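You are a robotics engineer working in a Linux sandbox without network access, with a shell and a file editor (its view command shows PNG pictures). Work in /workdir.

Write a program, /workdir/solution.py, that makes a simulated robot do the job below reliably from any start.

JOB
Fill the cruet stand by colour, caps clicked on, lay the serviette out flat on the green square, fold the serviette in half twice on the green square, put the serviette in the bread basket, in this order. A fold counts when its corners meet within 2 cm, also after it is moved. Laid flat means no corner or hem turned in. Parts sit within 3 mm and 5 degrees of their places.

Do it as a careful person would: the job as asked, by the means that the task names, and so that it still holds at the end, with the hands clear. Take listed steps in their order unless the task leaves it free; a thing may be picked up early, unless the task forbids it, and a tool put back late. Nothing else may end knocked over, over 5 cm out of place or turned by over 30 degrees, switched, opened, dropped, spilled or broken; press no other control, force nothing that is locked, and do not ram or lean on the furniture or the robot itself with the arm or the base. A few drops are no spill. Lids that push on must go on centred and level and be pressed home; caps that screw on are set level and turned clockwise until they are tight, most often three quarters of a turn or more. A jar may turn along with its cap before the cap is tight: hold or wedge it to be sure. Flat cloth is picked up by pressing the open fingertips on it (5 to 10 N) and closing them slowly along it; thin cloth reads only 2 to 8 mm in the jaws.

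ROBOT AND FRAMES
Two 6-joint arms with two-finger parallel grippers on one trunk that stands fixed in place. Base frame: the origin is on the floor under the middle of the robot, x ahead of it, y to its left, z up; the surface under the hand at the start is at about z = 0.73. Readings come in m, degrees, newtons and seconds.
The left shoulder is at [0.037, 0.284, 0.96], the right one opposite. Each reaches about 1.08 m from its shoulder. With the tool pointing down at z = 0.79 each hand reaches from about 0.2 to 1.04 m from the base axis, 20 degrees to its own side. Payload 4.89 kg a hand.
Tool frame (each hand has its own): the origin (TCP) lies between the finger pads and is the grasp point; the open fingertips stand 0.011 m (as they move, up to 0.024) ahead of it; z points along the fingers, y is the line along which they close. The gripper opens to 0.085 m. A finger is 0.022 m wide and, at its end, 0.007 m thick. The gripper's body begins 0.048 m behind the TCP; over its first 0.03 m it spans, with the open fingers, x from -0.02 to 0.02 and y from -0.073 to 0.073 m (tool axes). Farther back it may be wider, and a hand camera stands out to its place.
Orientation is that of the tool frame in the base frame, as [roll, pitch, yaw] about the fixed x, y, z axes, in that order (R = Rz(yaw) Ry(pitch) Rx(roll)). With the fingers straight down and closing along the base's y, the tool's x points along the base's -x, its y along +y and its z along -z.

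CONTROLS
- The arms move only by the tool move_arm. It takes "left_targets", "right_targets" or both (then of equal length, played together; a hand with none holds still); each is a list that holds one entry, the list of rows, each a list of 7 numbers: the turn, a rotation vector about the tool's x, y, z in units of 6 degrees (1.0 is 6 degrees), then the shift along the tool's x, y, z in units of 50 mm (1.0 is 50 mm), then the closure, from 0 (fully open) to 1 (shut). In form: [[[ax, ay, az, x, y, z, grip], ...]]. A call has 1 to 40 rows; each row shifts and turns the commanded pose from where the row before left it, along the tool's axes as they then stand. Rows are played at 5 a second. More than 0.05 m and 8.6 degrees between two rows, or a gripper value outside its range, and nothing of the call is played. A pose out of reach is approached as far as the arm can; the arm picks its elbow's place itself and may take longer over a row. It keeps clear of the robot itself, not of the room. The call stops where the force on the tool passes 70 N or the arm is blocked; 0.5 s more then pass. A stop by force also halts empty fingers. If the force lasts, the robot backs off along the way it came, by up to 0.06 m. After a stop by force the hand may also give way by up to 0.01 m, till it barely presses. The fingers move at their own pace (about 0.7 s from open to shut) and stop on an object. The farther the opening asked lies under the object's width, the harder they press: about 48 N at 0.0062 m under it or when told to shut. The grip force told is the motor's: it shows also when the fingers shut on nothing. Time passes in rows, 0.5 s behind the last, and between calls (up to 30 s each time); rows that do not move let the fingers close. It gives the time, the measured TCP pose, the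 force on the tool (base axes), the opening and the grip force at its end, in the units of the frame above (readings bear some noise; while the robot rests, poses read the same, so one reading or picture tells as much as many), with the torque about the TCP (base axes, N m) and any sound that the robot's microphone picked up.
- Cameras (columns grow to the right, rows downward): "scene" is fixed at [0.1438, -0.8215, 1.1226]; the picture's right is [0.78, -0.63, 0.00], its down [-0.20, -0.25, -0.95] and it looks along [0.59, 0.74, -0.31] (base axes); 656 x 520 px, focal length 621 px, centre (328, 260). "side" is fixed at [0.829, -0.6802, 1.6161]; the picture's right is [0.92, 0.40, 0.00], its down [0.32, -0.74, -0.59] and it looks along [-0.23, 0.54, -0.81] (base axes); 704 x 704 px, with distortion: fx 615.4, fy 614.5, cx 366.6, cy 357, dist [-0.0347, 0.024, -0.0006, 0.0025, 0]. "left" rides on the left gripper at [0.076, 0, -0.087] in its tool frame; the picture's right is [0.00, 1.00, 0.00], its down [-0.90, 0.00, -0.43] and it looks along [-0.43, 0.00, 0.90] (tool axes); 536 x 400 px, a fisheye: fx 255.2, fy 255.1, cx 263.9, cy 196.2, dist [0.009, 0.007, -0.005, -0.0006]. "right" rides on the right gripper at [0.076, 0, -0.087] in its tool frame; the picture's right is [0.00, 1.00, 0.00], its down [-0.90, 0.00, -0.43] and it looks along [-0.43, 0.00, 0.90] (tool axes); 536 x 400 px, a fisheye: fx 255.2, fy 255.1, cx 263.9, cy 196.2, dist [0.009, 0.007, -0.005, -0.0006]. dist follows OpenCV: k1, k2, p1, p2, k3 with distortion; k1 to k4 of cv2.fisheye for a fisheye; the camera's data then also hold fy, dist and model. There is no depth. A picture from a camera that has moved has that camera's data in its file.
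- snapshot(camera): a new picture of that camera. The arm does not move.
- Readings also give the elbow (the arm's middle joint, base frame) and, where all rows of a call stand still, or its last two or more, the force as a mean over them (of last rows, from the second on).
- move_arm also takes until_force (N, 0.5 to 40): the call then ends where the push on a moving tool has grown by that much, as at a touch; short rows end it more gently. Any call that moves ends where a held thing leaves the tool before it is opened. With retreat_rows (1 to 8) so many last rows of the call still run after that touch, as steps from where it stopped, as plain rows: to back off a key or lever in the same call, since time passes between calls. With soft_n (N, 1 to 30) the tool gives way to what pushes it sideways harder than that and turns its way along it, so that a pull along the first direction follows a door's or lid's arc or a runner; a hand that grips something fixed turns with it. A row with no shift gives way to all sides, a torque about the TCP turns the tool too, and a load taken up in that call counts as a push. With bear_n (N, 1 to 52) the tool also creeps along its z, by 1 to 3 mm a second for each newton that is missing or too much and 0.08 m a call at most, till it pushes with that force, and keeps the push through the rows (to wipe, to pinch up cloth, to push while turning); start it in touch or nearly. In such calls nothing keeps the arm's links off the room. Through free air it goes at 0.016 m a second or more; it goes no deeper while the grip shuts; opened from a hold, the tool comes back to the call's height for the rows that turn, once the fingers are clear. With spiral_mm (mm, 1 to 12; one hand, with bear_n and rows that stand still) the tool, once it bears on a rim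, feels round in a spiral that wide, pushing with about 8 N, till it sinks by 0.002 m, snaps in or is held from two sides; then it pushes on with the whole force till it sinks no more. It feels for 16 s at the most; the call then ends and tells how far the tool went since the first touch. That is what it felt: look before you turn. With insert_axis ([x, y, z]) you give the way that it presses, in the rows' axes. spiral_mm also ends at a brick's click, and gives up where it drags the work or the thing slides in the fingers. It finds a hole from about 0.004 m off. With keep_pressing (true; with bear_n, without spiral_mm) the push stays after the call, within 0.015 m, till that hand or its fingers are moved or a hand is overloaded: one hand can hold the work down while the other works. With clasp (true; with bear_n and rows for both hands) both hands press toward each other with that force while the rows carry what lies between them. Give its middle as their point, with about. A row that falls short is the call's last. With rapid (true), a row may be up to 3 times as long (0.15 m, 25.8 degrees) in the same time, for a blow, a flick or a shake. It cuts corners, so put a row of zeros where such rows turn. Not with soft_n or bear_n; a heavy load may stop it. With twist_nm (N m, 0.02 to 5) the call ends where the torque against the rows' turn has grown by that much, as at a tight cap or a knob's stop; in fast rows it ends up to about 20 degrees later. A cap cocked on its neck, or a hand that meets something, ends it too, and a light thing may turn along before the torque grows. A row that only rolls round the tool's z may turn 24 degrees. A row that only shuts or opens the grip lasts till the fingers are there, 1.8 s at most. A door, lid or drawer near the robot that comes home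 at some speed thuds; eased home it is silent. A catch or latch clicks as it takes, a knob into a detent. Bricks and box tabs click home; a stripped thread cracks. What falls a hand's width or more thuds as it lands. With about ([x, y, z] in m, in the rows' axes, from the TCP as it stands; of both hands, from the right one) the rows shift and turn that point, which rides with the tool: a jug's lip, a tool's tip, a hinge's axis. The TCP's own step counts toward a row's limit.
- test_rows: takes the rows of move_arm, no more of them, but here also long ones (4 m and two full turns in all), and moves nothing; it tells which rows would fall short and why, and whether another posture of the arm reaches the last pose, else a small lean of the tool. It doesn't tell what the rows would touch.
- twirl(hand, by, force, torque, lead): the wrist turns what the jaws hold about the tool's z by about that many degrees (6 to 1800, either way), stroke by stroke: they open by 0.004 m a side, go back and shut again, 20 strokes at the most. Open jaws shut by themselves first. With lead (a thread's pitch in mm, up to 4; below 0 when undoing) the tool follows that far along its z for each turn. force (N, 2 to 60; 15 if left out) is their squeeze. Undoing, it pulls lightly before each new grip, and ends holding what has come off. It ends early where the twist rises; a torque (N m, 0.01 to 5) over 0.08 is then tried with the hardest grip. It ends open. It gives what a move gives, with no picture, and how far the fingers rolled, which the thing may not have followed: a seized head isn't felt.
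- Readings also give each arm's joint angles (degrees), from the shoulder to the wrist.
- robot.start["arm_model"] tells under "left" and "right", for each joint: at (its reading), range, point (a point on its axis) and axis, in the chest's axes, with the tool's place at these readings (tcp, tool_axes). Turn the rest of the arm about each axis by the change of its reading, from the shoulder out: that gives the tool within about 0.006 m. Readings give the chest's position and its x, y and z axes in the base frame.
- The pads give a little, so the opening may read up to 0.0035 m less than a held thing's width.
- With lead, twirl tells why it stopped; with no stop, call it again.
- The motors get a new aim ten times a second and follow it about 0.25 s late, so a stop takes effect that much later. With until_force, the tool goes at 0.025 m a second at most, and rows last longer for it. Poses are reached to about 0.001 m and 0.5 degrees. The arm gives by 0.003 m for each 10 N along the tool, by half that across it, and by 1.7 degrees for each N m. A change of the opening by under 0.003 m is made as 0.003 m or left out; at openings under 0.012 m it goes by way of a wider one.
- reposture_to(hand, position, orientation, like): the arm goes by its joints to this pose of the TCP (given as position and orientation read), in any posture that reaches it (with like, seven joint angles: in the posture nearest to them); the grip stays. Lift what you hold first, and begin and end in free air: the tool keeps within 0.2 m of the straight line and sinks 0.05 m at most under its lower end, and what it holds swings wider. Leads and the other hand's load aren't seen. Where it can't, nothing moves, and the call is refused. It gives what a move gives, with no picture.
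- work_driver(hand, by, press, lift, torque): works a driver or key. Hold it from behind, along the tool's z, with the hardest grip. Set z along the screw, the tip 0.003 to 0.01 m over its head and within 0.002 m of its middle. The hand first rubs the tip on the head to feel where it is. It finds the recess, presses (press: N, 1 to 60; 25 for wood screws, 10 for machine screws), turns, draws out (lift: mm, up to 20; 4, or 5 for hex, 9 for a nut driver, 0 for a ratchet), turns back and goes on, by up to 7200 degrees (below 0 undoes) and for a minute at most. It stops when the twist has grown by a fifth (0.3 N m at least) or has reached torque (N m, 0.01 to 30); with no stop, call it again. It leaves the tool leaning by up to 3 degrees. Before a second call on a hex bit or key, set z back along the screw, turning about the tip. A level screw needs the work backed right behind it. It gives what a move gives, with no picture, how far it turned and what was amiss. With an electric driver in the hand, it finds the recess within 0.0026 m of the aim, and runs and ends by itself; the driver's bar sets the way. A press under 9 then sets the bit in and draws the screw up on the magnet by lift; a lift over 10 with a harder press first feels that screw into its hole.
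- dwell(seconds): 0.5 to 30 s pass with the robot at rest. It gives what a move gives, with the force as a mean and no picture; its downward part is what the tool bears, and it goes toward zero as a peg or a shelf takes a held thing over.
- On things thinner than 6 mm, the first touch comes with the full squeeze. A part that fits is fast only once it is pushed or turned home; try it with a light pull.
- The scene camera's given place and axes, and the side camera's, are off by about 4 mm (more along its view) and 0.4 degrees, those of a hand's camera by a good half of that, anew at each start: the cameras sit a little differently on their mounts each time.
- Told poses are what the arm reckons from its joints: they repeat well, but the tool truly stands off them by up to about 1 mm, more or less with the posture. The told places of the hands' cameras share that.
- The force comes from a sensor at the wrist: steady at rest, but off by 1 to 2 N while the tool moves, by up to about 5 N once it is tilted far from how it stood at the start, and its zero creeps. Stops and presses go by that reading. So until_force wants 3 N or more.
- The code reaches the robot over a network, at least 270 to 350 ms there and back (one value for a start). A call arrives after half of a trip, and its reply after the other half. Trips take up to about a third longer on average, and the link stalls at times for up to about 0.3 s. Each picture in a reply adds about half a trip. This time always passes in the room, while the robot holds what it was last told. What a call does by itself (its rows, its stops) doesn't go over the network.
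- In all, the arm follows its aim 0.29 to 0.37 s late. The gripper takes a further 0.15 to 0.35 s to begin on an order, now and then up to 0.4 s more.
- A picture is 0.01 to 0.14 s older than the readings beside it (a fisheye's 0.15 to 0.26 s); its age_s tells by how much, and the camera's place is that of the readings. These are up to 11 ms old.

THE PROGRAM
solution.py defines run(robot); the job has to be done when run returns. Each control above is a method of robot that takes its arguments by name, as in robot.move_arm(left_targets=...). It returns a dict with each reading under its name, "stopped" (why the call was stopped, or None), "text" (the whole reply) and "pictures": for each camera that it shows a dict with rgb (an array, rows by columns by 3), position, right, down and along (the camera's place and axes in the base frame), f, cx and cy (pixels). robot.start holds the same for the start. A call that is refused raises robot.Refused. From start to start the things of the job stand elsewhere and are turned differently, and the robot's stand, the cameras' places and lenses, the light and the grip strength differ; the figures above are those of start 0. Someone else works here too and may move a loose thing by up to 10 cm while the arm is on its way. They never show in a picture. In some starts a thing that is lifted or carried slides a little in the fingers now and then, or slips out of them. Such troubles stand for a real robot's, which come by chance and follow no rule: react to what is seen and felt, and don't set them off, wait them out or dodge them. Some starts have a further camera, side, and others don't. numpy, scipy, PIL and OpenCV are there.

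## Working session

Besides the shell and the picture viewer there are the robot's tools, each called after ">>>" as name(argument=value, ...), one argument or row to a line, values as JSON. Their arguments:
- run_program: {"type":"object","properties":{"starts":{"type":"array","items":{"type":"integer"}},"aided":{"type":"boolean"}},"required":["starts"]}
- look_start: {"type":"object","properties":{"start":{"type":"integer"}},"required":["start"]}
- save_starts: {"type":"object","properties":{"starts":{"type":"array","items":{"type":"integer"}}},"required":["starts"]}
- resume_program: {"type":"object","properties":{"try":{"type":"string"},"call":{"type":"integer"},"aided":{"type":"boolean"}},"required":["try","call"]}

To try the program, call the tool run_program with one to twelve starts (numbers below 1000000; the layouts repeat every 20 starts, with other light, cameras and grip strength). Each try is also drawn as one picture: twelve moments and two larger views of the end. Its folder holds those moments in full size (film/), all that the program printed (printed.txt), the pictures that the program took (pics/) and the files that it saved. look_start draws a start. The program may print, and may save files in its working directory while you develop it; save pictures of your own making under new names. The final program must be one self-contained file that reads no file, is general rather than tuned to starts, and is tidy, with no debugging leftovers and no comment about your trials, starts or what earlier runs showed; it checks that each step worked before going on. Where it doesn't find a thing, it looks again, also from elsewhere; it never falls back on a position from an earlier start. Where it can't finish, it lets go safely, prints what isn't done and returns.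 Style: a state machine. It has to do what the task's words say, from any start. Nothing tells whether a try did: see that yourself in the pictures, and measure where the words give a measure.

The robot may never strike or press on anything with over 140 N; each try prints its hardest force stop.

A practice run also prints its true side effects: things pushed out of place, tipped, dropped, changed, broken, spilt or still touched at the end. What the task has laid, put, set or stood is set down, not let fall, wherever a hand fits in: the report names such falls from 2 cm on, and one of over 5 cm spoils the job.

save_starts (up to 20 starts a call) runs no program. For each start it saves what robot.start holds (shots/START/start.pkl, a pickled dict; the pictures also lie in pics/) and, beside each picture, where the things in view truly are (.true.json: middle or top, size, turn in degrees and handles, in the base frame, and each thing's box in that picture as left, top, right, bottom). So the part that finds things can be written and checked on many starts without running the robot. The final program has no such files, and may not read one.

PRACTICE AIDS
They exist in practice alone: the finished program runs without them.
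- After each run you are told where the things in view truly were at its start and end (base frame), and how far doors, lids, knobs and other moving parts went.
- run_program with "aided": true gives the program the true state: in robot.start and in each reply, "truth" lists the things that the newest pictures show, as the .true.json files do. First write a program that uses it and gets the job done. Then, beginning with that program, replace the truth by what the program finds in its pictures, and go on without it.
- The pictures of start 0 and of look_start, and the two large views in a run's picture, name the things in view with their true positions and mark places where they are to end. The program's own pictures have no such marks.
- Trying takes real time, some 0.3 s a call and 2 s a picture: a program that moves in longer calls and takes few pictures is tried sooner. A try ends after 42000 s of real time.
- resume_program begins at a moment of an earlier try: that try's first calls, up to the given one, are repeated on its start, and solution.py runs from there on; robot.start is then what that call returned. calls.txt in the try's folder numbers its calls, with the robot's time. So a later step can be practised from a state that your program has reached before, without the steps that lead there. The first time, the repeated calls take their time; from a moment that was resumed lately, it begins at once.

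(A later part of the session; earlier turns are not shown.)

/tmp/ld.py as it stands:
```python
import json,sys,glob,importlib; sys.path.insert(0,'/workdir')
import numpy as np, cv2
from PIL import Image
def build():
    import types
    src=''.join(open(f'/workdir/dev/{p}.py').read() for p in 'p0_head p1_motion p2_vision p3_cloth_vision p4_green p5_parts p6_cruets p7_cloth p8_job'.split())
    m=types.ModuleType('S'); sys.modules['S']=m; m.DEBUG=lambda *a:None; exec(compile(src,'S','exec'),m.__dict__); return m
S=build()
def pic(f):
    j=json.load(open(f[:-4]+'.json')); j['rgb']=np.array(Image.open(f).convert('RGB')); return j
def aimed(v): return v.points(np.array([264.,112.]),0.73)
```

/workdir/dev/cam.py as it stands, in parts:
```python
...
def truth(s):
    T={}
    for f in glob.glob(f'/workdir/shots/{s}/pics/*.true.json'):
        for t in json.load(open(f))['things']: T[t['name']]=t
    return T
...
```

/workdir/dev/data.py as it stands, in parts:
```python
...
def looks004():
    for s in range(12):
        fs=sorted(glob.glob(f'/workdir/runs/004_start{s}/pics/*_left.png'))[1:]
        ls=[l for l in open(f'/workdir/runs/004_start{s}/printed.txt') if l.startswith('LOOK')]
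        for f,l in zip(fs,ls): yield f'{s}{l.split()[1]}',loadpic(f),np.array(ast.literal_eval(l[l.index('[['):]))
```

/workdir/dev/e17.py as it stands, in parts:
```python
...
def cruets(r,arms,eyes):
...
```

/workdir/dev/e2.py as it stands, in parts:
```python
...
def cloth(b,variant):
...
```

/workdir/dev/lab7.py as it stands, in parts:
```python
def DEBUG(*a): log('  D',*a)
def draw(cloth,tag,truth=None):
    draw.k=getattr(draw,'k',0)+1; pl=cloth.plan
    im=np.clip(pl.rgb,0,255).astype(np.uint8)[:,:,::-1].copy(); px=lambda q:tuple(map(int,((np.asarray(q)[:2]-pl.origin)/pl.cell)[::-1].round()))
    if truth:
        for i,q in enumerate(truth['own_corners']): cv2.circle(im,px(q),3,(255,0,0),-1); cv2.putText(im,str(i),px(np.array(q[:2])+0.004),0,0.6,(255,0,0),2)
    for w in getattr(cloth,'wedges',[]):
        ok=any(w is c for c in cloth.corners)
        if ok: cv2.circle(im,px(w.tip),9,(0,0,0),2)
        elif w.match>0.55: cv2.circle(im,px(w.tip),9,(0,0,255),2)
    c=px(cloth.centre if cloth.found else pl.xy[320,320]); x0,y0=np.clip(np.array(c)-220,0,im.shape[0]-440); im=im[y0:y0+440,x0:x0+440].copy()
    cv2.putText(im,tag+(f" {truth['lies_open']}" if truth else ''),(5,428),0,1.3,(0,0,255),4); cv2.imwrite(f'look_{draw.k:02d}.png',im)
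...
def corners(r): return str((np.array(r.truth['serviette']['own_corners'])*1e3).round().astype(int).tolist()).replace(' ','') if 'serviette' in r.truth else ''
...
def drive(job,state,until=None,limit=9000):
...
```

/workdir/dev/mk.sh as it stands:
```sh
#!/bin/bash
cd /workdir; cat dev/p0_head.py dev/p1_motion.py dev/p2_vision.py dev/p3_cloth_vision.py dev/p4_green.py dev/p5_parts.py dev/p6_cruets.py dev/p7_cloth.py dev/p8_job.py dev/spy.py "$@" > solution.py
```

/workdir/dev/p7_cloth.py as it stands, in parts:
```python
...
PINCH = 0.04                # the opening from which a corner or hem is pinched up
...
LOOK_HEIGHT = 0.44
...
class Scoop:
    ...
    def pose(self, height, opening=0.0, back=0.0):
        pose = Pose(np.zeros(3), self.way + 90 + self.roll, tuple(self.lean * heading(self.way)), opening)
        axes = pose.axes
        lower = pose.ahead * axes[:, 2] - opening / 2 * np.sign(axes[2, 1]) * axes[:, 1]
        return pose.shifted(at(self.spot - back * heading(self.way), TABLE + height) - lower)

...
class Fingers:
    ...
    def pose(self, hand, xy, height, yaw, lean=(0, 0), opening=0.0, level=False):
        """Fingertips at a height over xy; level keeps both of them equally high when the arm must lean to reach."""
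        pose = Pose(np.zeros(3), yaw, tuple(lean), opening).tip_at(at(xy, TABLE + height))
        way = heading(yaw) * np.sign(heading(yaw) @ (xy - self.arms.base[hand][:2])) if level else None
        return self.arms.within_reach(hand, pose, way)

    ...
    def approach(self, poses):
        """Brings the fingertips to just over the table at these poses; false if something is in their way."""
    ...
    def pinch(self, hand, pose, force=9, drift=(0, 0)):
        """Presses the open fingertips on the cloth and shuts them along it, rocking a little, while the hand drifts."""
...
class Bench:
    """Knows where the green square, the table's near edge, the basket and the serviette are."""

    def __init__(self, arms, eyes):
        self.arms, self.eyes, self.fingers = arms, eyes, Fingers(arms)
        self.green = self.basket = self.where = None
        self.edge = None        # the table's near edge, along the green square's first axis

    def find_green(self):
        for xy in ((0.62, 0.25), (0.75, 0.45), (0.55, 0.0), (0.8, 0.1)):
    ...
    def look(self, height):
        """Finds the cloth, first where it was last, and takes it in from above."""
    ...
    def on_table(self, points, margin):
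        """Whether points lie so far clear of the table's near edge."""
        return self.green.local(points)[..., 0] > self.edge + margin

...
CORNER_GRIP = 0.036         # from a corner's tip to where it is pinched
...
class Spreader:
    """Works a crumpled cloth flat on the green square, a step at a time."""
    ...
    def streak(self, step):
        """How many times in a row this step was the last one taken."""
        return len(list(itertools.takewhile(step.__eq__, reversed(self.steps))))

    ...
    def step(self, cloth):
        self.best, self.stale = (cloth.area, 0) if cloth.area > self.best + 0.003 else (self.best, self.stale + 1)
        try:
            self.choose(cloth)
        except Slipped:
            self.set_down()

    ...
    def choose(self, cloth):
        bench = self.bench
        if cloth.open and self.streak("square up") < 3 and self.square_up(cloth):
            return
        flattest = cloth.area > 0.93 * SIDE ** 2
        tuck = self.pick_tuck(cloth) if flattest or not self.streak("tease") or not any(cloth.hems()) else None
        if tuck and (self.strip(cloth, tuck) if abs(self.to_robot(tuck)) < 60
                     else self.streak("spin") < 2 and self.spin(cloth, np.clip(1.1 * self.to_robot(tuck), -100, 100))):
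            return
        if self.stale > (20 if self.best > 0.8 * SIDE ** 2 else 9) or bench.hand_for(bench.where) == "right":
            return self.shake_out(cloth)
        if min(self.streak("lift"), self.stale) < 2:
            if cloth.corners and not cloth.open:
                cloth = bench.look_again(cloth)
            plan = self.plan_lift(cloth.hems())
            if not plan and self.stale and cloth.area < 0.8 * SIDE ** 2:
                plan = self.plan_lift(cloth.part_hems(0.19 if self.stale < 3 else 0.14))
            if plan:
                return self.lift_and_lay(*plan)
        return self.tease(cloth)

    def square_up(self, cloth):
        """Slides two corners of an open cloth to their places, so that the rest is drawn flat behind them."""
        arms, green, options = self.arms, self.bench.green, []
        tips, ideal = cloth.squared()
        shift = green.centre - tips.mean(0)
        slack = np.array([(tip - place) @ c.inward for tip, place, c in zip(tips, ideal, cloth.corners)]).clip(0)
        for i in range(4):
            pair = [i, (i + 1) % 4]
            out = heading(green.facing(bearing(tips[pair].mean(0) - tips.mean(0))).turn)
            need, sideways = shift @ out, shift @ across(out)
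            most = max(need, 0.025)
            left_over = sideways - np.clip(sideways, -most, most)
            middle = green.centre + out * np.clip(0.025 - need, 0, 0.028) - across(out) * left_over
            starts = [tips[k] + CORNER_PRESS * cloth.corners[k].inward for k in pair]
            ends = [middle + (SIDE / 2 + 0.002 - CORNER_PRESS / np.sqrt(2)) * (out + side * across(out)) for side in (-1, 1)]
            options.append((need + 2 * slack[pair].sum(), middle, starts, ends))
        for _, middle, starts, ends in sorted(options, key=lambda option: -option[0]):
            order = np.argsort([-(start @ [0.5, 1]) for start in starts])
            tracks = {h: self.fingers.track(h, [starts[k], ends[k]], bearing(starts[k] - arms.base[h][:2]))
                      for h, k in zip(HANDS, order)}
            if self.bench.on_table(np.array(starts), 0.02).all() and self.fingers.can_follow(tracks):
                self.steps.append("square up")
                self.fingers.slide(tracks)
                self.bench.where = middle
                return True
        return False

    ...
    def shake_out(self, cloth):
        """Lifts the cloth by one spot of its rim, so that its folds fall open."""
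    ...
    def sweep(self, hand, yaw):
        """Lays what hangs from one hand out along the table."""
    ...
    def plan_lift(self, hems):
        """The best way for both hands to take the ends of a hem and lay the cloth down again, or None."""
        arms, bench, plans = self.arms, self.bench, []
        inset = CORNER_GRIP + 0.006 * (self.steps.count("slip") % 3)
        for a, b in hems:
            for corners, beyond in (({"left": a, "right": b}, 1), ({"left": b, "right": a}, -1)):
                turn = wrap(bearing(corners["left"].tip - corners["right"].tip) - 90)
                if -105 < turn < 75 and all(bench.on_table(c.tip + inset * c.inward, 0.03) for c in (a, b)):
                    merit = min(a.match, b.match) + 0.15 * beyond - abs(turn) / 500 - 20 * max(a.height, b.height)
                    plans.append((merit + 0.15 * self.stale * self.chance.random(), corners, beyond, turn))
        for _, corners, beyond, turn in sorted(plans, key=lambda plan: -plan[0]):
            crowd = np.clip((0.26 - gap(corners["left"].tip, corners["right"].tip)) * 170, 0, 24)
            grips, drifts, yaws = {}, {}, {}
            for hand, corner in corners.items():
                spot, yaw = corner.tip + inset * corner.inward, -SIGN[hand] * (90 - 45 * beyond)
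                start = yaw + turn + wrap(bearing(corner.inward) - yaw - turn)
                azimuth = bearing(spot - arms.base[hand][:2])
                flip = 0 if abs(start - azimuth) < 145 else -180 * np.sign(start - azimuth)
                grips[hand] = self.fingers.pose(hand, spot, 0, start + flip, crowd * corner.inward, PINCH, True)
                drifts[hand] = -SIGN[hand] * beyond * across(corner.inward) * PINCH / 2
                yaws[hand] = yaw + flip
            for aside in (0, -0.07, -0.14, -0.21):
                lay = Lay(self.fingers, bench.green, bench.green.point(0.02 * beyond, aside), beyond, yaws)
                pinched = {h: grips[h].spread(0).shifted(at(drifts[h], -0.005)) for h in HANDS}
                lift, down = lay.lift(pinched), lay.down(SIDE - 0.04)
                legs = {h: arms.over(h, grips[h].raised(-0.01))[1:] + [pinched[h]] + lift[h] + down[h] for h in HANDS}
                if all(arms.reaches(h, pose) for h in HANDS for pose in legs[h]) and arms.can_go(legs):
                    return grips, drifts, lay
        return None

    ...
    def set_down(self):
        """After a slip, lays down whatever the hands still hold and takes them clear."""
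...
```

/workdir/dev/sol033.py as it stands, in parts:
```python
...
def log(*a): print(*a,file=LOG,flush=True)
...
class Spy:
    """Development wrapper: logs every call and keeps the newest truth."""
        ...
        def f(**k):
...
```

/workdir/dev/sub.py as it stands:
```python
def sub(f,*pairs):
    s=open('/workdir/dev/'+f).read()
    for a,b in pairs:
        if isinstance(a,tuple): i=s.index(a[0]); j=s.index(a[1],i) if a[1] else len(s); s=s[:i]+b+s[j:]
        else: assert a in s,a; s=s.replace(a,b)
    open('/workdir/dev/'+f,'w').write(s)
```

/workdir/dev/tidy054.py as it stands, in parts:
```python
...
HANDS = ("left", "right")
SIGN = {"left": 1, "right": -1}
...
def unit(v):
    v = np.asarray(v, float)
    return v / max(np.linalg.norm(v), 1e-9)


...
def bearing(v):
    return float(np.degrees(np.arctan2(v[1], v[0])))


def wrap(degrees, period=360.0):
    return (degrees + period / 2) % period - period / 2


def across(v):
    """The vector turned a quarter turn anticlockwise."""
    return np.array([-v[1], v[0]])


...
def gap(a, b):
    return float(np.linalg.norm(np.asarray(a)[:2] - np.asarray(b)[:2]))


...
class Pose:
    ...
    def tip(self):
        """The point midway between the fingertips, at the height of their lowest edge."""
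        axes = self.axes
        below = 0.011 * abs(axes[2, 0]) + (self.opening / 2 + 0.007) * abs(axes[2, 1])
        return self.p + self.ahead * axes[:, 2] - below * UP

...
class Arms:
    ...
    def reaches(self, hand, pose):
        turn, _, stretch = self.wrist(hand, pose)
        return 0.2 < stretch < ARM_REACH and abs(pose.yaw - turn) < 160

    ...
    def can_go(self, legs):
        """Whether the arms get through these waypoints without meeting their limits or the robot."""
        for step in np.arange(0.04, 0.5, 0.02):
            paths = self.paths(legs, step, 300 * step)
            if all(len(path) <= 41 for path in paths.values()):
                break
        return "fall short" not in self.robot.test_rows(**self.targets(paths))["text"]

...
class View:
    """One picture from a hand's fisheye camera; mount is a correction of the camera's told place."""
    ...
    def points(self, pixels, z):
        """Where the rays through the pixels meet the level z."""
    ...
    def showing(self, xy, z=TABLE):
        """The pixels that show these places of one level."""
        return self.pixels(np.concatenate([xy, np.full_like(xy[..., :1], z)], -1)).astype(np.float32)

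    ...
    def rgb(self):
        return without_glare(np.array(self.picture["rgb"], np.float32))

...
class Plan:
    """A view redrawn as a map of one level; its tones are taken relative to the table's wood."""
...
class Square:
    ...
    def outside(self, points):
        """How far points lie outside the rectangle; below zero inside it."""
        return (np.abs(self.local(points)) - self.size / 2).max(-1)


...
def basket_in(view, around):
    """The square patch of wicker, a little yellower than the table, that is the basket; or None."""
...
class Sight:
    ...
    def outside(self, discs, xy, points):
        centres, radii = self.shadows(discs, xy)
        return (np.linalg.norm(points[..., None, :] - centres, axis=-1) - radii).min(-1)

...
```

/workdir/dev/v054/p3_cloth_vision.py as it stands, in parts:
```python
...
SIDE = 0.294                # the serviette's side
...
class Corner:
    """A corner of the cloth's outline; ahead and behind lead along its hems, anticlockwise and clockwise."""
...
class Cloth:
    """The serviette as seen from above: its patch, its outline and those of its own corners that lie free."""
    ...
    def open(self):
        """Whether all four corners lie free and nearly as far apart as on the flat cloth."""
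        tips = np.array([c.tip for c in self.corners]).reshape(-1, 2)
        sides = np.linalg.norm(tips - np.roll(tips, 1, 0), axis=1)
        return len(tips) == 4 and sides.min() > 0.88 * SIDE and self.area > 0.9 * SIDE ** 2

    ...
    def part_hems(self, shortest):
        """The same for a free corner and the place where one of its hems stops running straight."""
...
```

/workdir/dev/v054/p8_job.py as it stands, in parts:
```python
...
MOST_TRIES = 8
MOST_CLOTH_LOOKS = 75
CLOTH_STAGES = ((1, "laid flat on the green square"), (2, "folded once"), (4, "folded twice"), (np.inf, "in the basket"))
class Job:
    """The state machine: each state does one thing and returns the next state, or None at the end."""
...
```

View /tmp/a.png

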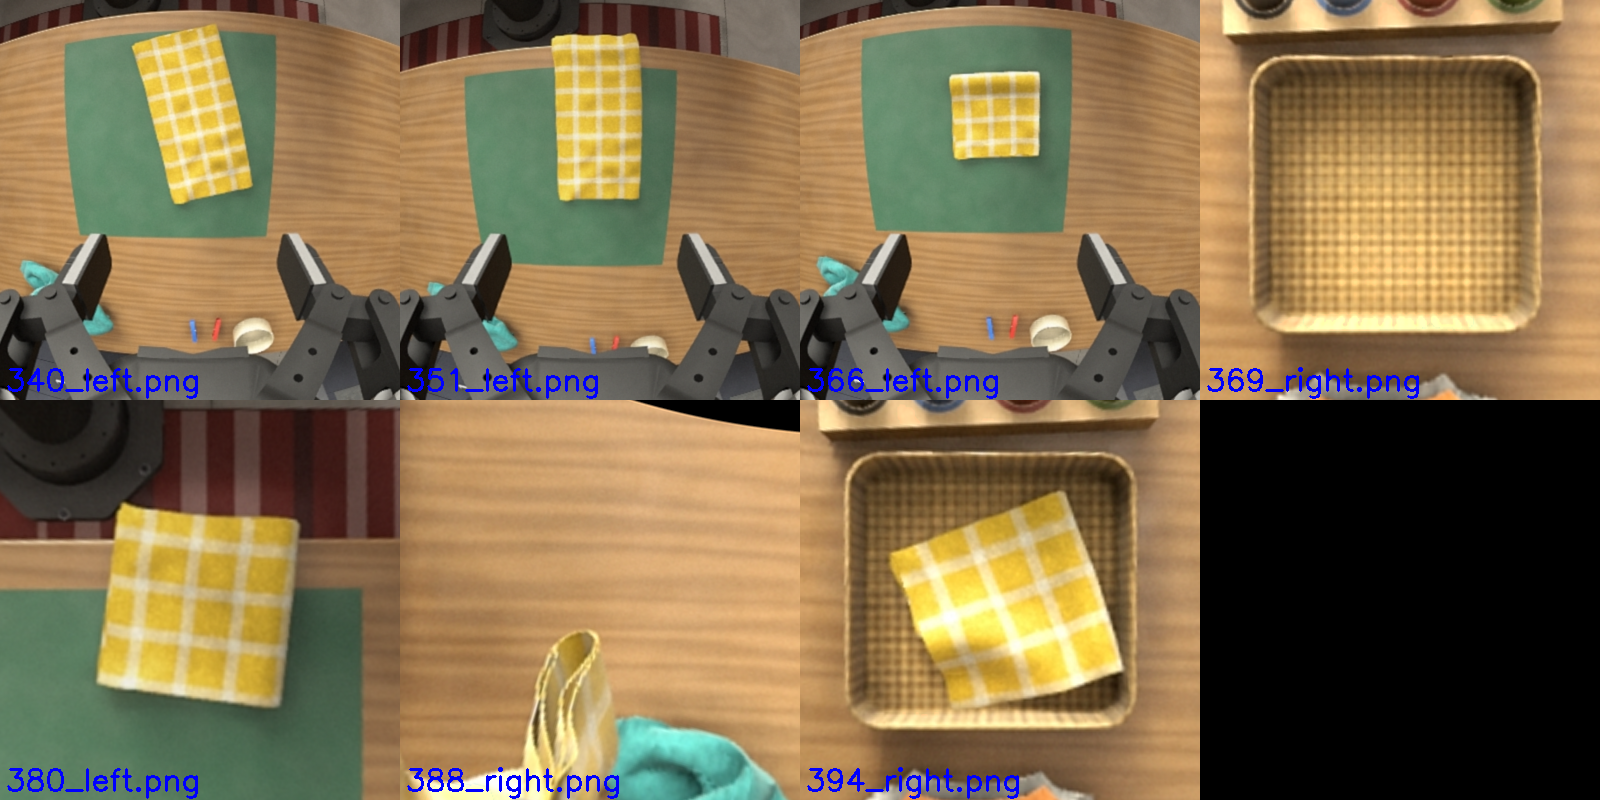

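```bash
cd /workdir/dev; python - <<'E'
from sub import sub
s=open('p3_cloth_vision.py').read().rstrip('\n')+'\n'
s+='''
    def tips(self):
        """The free corners, and other places where the outline comes to a point, as a folded corner does."""
        edge = self.outline
        ahead, behind = (np.roll(edge, -steps, 0) - edge for steps in (28, -28))
        angle = np.degrees(np.arctan2(behind[:, 1], behind[:, 0]) - np.arctan2(ahead[:, 1], ahead[:, 0])) % 360
        peaks = np.flatnonzero((angle == ndimage.minimum_filter1d(angle, 45, mode="wrap")) & (angle < 125))
        return self.corners + [Corner(edge[i], unit(ahead[i]), unit(behind[i]), 0.0, match=min(0.7, 1.4 - angle[i] / 115))
                               for i in peaks if all(gap(edge[i], corner.tip) > 0.025 for corner in self.corners)]

    def tip_pairs(self):
        """Pairs of tips that may belong to the same hem, in anticlockwise order."""
        for a, b in itertools.permutations(self.tips(), 2):
            way = b.tip - a.tip
            beyond = ((self.points - a.tip) @ across(way) > 0).mean()
            if 0.13 < gap(a.tip, b.tip) < SIDE + 0.005 and beyond > 0.6 and min(a.inward @ way, -b.inward @ way) > 0:
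                yield a, b


'''
open('p3_cloth_vision.py','w').write(s)
E
cat > /tmp/tips.py <<'E'
from ld import *
T=[]
for s,ns,G in ((241,(191,224,232,247,285,371,382,426,477,528,575,596,631,639,668,686,705,742,777,788,804,826,847),0.6),(240,None,0.6)):
    d=f'/workdir/runs/054_start{s}/pics/'
    if ns is None: ns=sorted(int(f.split('/')[-1].split('_')[0]) for f in glob.glob(d+'*_left.png')); ns=[n for n in ns if 418<n<960][::5]
    for n in ns:
        v=S.View(pic(d+f'{n}_left.png')); xy=aimed(v); pl=S.Plan(v,xy,0.32); c=S.Cloth(pl,pl.xy[...,0]>0.48)
        if not c.found: continue
        t=pl.rgb.clip(0,255).astype(np.uint8).copy(); px=lambda q:tuple(map(int,((np.asarray(q)[:2]-pl.origin)/pl.cell)[::-1].round()))
        for k in c.tips():
            cv2.circle(t,px(k.tip),7,(0,0,0) if k.match>0.7 else (255,0,0),2); cv2.line(t,px(k.tip),px(k.tip+0.036*k.inward),(0,0,255),2); cv2.putText(t,'%d'%(k.match*100),px(k.tip-0.02*k.inward),0,0.6,(0,0,255),2)
        P=sorted(c.tip_pairs(),key=lambda p:-(p[0].match+p[1].match))
        for i,(a,b) in enumerate(P[:4]): cv2.line(t,px(a.tip),px(b.tip),(255,0,0) if i==0 else (120,0,120),2 if i==0 else 1)
        m=np.clip(np.array(px(c.centre))-200,0,240); t=t[m[1]:m[1]+400,m[0]:m[0]+400].copy(); cv2.putText(t,str(n),(5,390),0,1,(0,0,255),2); T.append(cv2.resize(t,None,fx=0.62,fy=0.62,interpolation=cv2.INTER_AREA))
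while len(T)%7: T.append(np.zeros_like(T[0]))
Image.fromarray(np.vstack([np.hstack(T[i:i+7]) for i in range(0,len(T),7)])).save('/tmp/a.png')
E
cd /tmp; python tips.py
```

```text
(no output)
```

View /tmp/a.png

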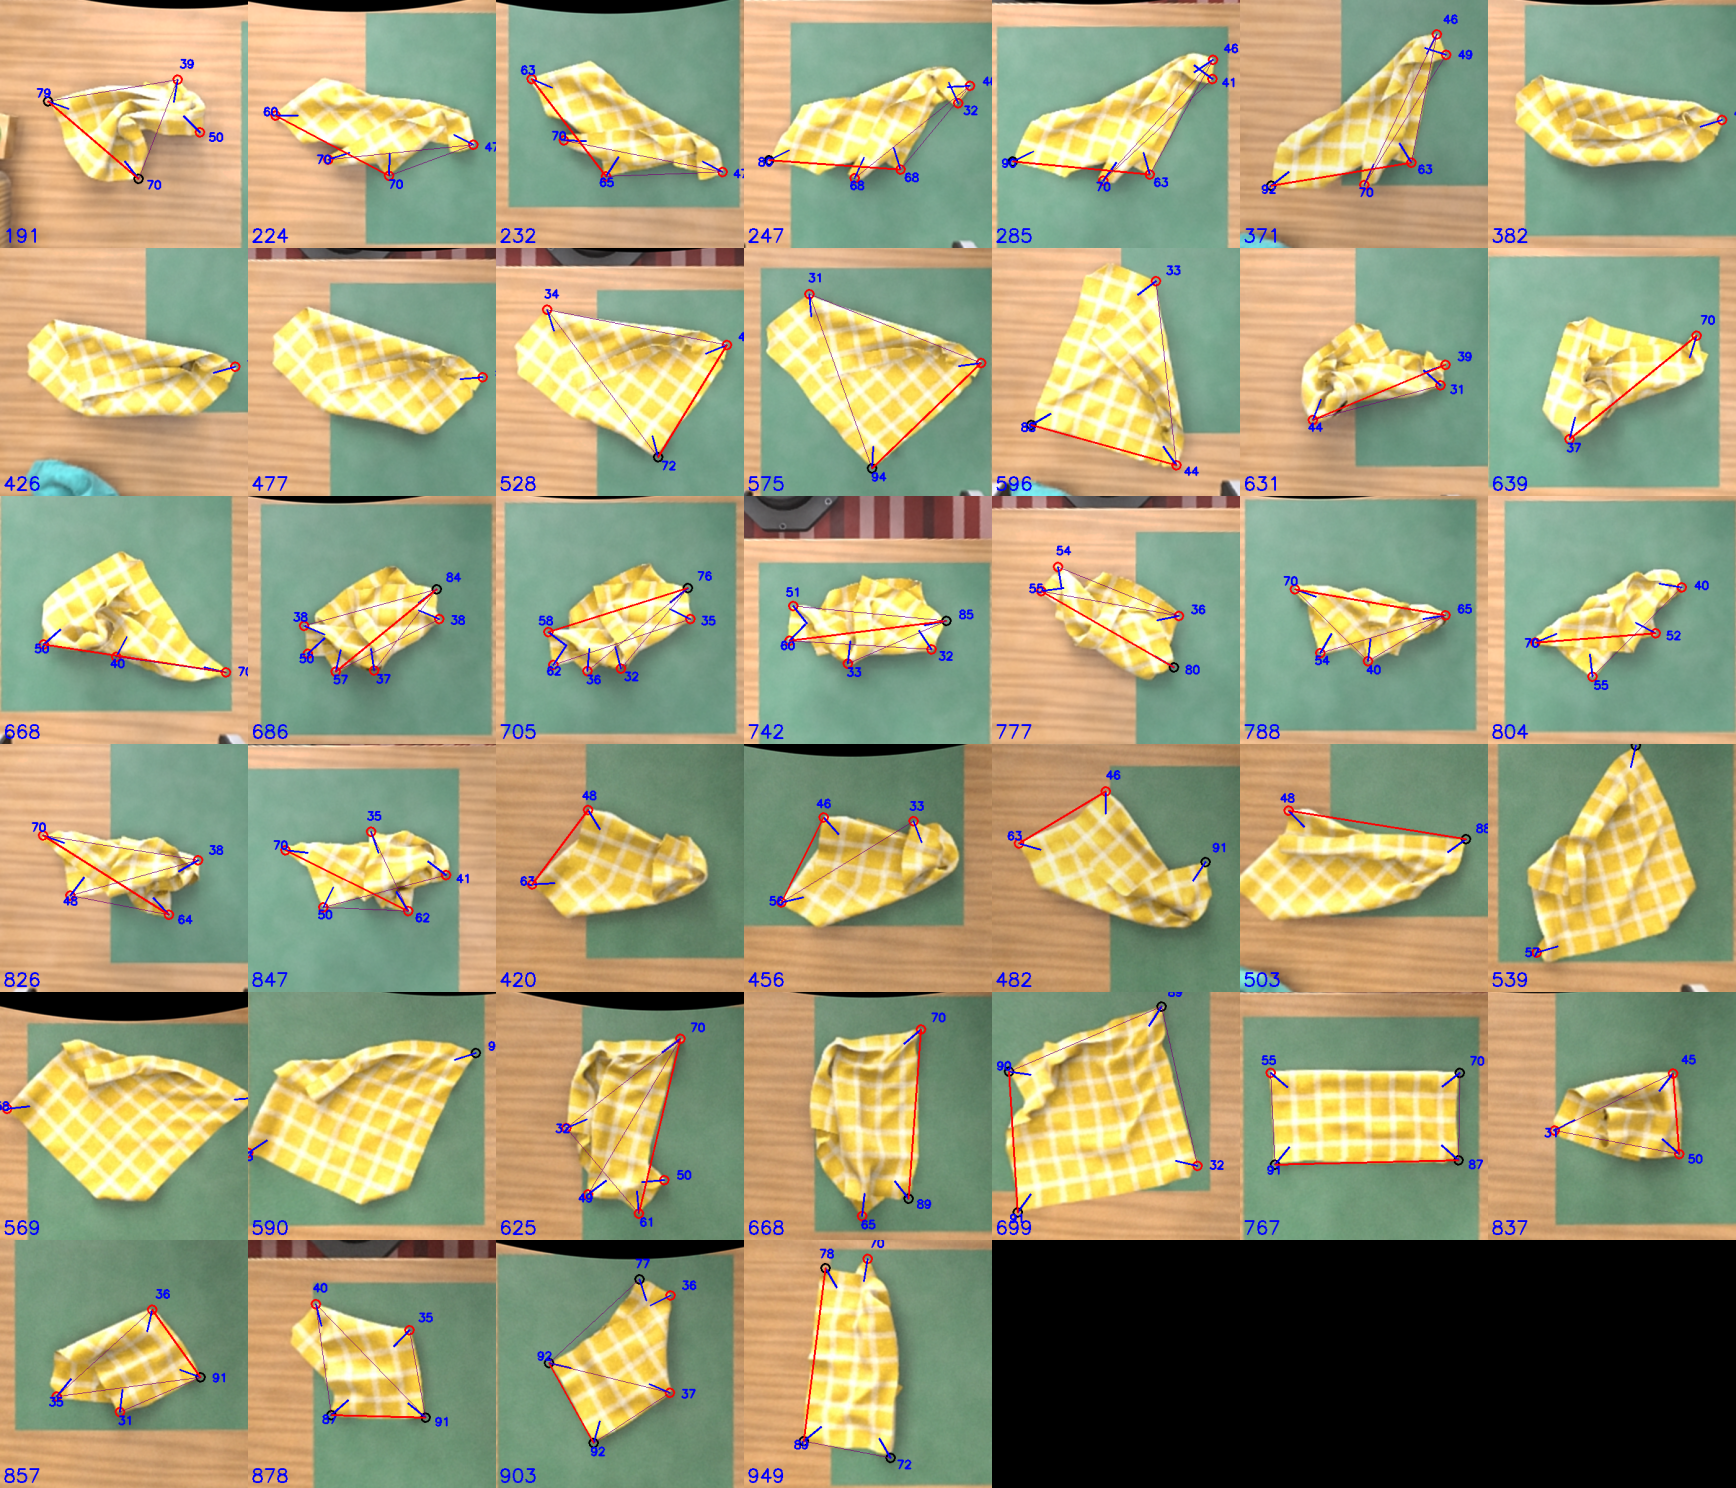

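```bash
cd /workdir/dev; python - <<'E'
from sub import sub
sub('p3_cloth_vision.py',("(angle < 125))","(angle < 140))"),
('''    def tip_pairs(self):
        """Pairs of tips that may belong to the same hem, in anticlockwise order."""
        for a, b in itertools.permutations(self.tips(), 2):''','''    def tip_pairs(self, match):
        """Pairs of tips, at least so like a corner, that may belong to the same hem; in anticlockwise order."""
        for a, b in itertools.permutations([tip for tip in self.tips() if tip.match > match], 2):'''))
sub('p7_cloth.py',
("""            if not plan and self.stale and cloth.area < 0.8 * SIDE ** 2:
                plan = self.plan_lift(cloth.part_hems(0.19 if self.stale < 3 else 0.14))
""","""            if not plan and cloth.area < 0.8 * SIDE ** 2:
                plan = self.plan_lift(self.guess_hems(cloth))
"""),
("(20 if self.best > 0.8 * SIDE ** 2 else 9)","(20 if self.best > 0.8 * SIDE ** 2 else 15)"),
("""    def square_up(self, cloth):
""","""    def guess_hems(self, cloth):
        \"\"\"What may be a hem; the longer dragging has freed none, the bolder the guess.\"\"\"
        waited = self.streak("tease") + min(self.stale, 2)
        guesses = list(cloth.part_hems(0.19)) if self.stale else []
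        return guesses + list(cloth.tip_pairs(0.0 if waited >= 6 else 0.58)) if waited >= 4 else guesses

    def square_up(self, cloth):
"""),
("""        inset = CORNER_GRIP + 0.006 * (self.steps.count("slip") % 3)
""","""        inset = CORNER_GRIP + 0.006 * (self.steps.count("slip") % 3)
        hold = lambda corner: corner.tip + (inset - 0.01 * (corner.ahead @ corner.behind > 0.4)) * corner.inward
"""),
("all(bench.on_table(c.tip + inset * c.inward, 0.03) for c in (a, b)):","all(bench.on_table(hold(c), 0.03) for c in (a, b)):"),
("spot, yaw = corner.tip + inset * corner.inward, -SIGN","spot, yaw = hold(corner), -SIGN"),
("""                if all(arms.reaches(h, pose) for h in HANDS for pose in legs[h]) and arms.can_go(legs):
""","""                if all(arms.reaches(h, pose) for h in HANDS for pose in legs[h]) and arms.can_go(legs):
                    DEBUG("PAIR", *[(round(c.match, 2), c.tip.round(3).tolist()) for c in corners.values()], beyond)
"""))
sub('p8_job.py',("MOST_CLOTH_LOOKS = 75","MOST_CLOTH_LOOKS = 100"))
E
cat > e34.py <<'E'
_guess=Spreader.guess_hems
def guess_(s,cl):
    g=_guess(s,cl); GUESS[0]=bool(g); log('GUESS',len(g),'stale',s.stale,'teases',s.streak('tease')); return g
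GUESS=[False]; Spreader.guess_hems=guess_
_lift=Spreader.lift_and_lay
def lift_(s,grips,*a):
    C=np.array(s.arms.robot.truth['serviette']['own_corners']); out=[]
    for h in HANDS:
        d=np.linalg.norm(C[:,:2]-grips[h].tip[:2],axis=1); out.append((int(d.argmin()),round(d.min()*1e3)))
    log('LIFT','guess' if GUESS[0] else 'hem',out)
    try: _lift(s,grips,*a)
    finally:
        if GUESS[0]: STORY[len(STORY)-1]='G'
        GUESS[0]=False
Spreader.lift_and_lay=lift_
def run(robot):
    r=Spy(robot); job=Job(r); job.cruets.missing=lambda:[]
    drive(job,job.survey,until=job.find_stand); b=job.bench; out=[]; k=0
    try:
        while time.time()-r.t0<LIMIT-400:
            sp=job.spreader=Spreader(b); cl=b.look(LOOK_HEIGHT)
            try:
                if k%2==0 or not cl.corners: sp.shake_out(cl)
                else:
                    c=max(cl.corners,key=lambda c:c.tip@[-0.3,1]); STORY.append('K')
                    g=b.fingers.pose('left',c.tip+0.036*c.inward,0,wrap(bearing(c.inward),180),opening=PINCH,level=True)
                    b.fingers.approach({'left':g}); b.fingers.pinch('left',g); sp.sweep('left',-90 if g.yaw<0 else 90)
            except Slipped: sp.set_down()
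            k+=1; sp.steps=[]
            while time.time()-r.t0<LIMIT:
                cl=b.look(LOOK_HEIGHT)
                if cl.area>0.88*SIDE**2: STORY.append(' OK '); break
                GUESS[0]=False; sp.step(cl)
    except Exception as e:
        log(traceback.format_exc()); STORY.append(' FAIL '+repr(e))
    print(''.join(STORY),round(r.clock),round(time.time()-r.t0))
LIMIT=3000
E
./mk.sh dev/lab7.py dev/e34.py; cd ..; python -c "import solution"; cd /tmp; python - <<'E'
from ld import *
for n in (406,825):
    v=S.View(pic(f'/workdir/runs/054_start240/pics/{n}_right.png')); xy=aimed(v); pl=S.Plan(v,xy,0.32); c=S.Cloth(pl,pl.xy[...,0]>0.48)
    import os
    fs=sorted([f for f in glob.glob('/workdir/runs/054_start240/pics/*_right.png') if int(os.path.basename(f).split('_')[0])<n],key=lambda f:int(os.path.basename(f).split('_')[0]))
    b=S.basket_in(S.View(pic(fs[-2])),np.array([0.853,-0.32]))
    print(n,b.centre,b.turn,b.outside(c.outline).max(),b.outside(v.points(v.showing(c.outline),S.RIM)).max())
E
```

```text
406 [ 0.859 -0.318] 1.5 0.006560086401885573 -0.009308254988649747
825 [ 0.859 -0.318] 1.5 0.005766565637465165 -0.009207633411405555
```

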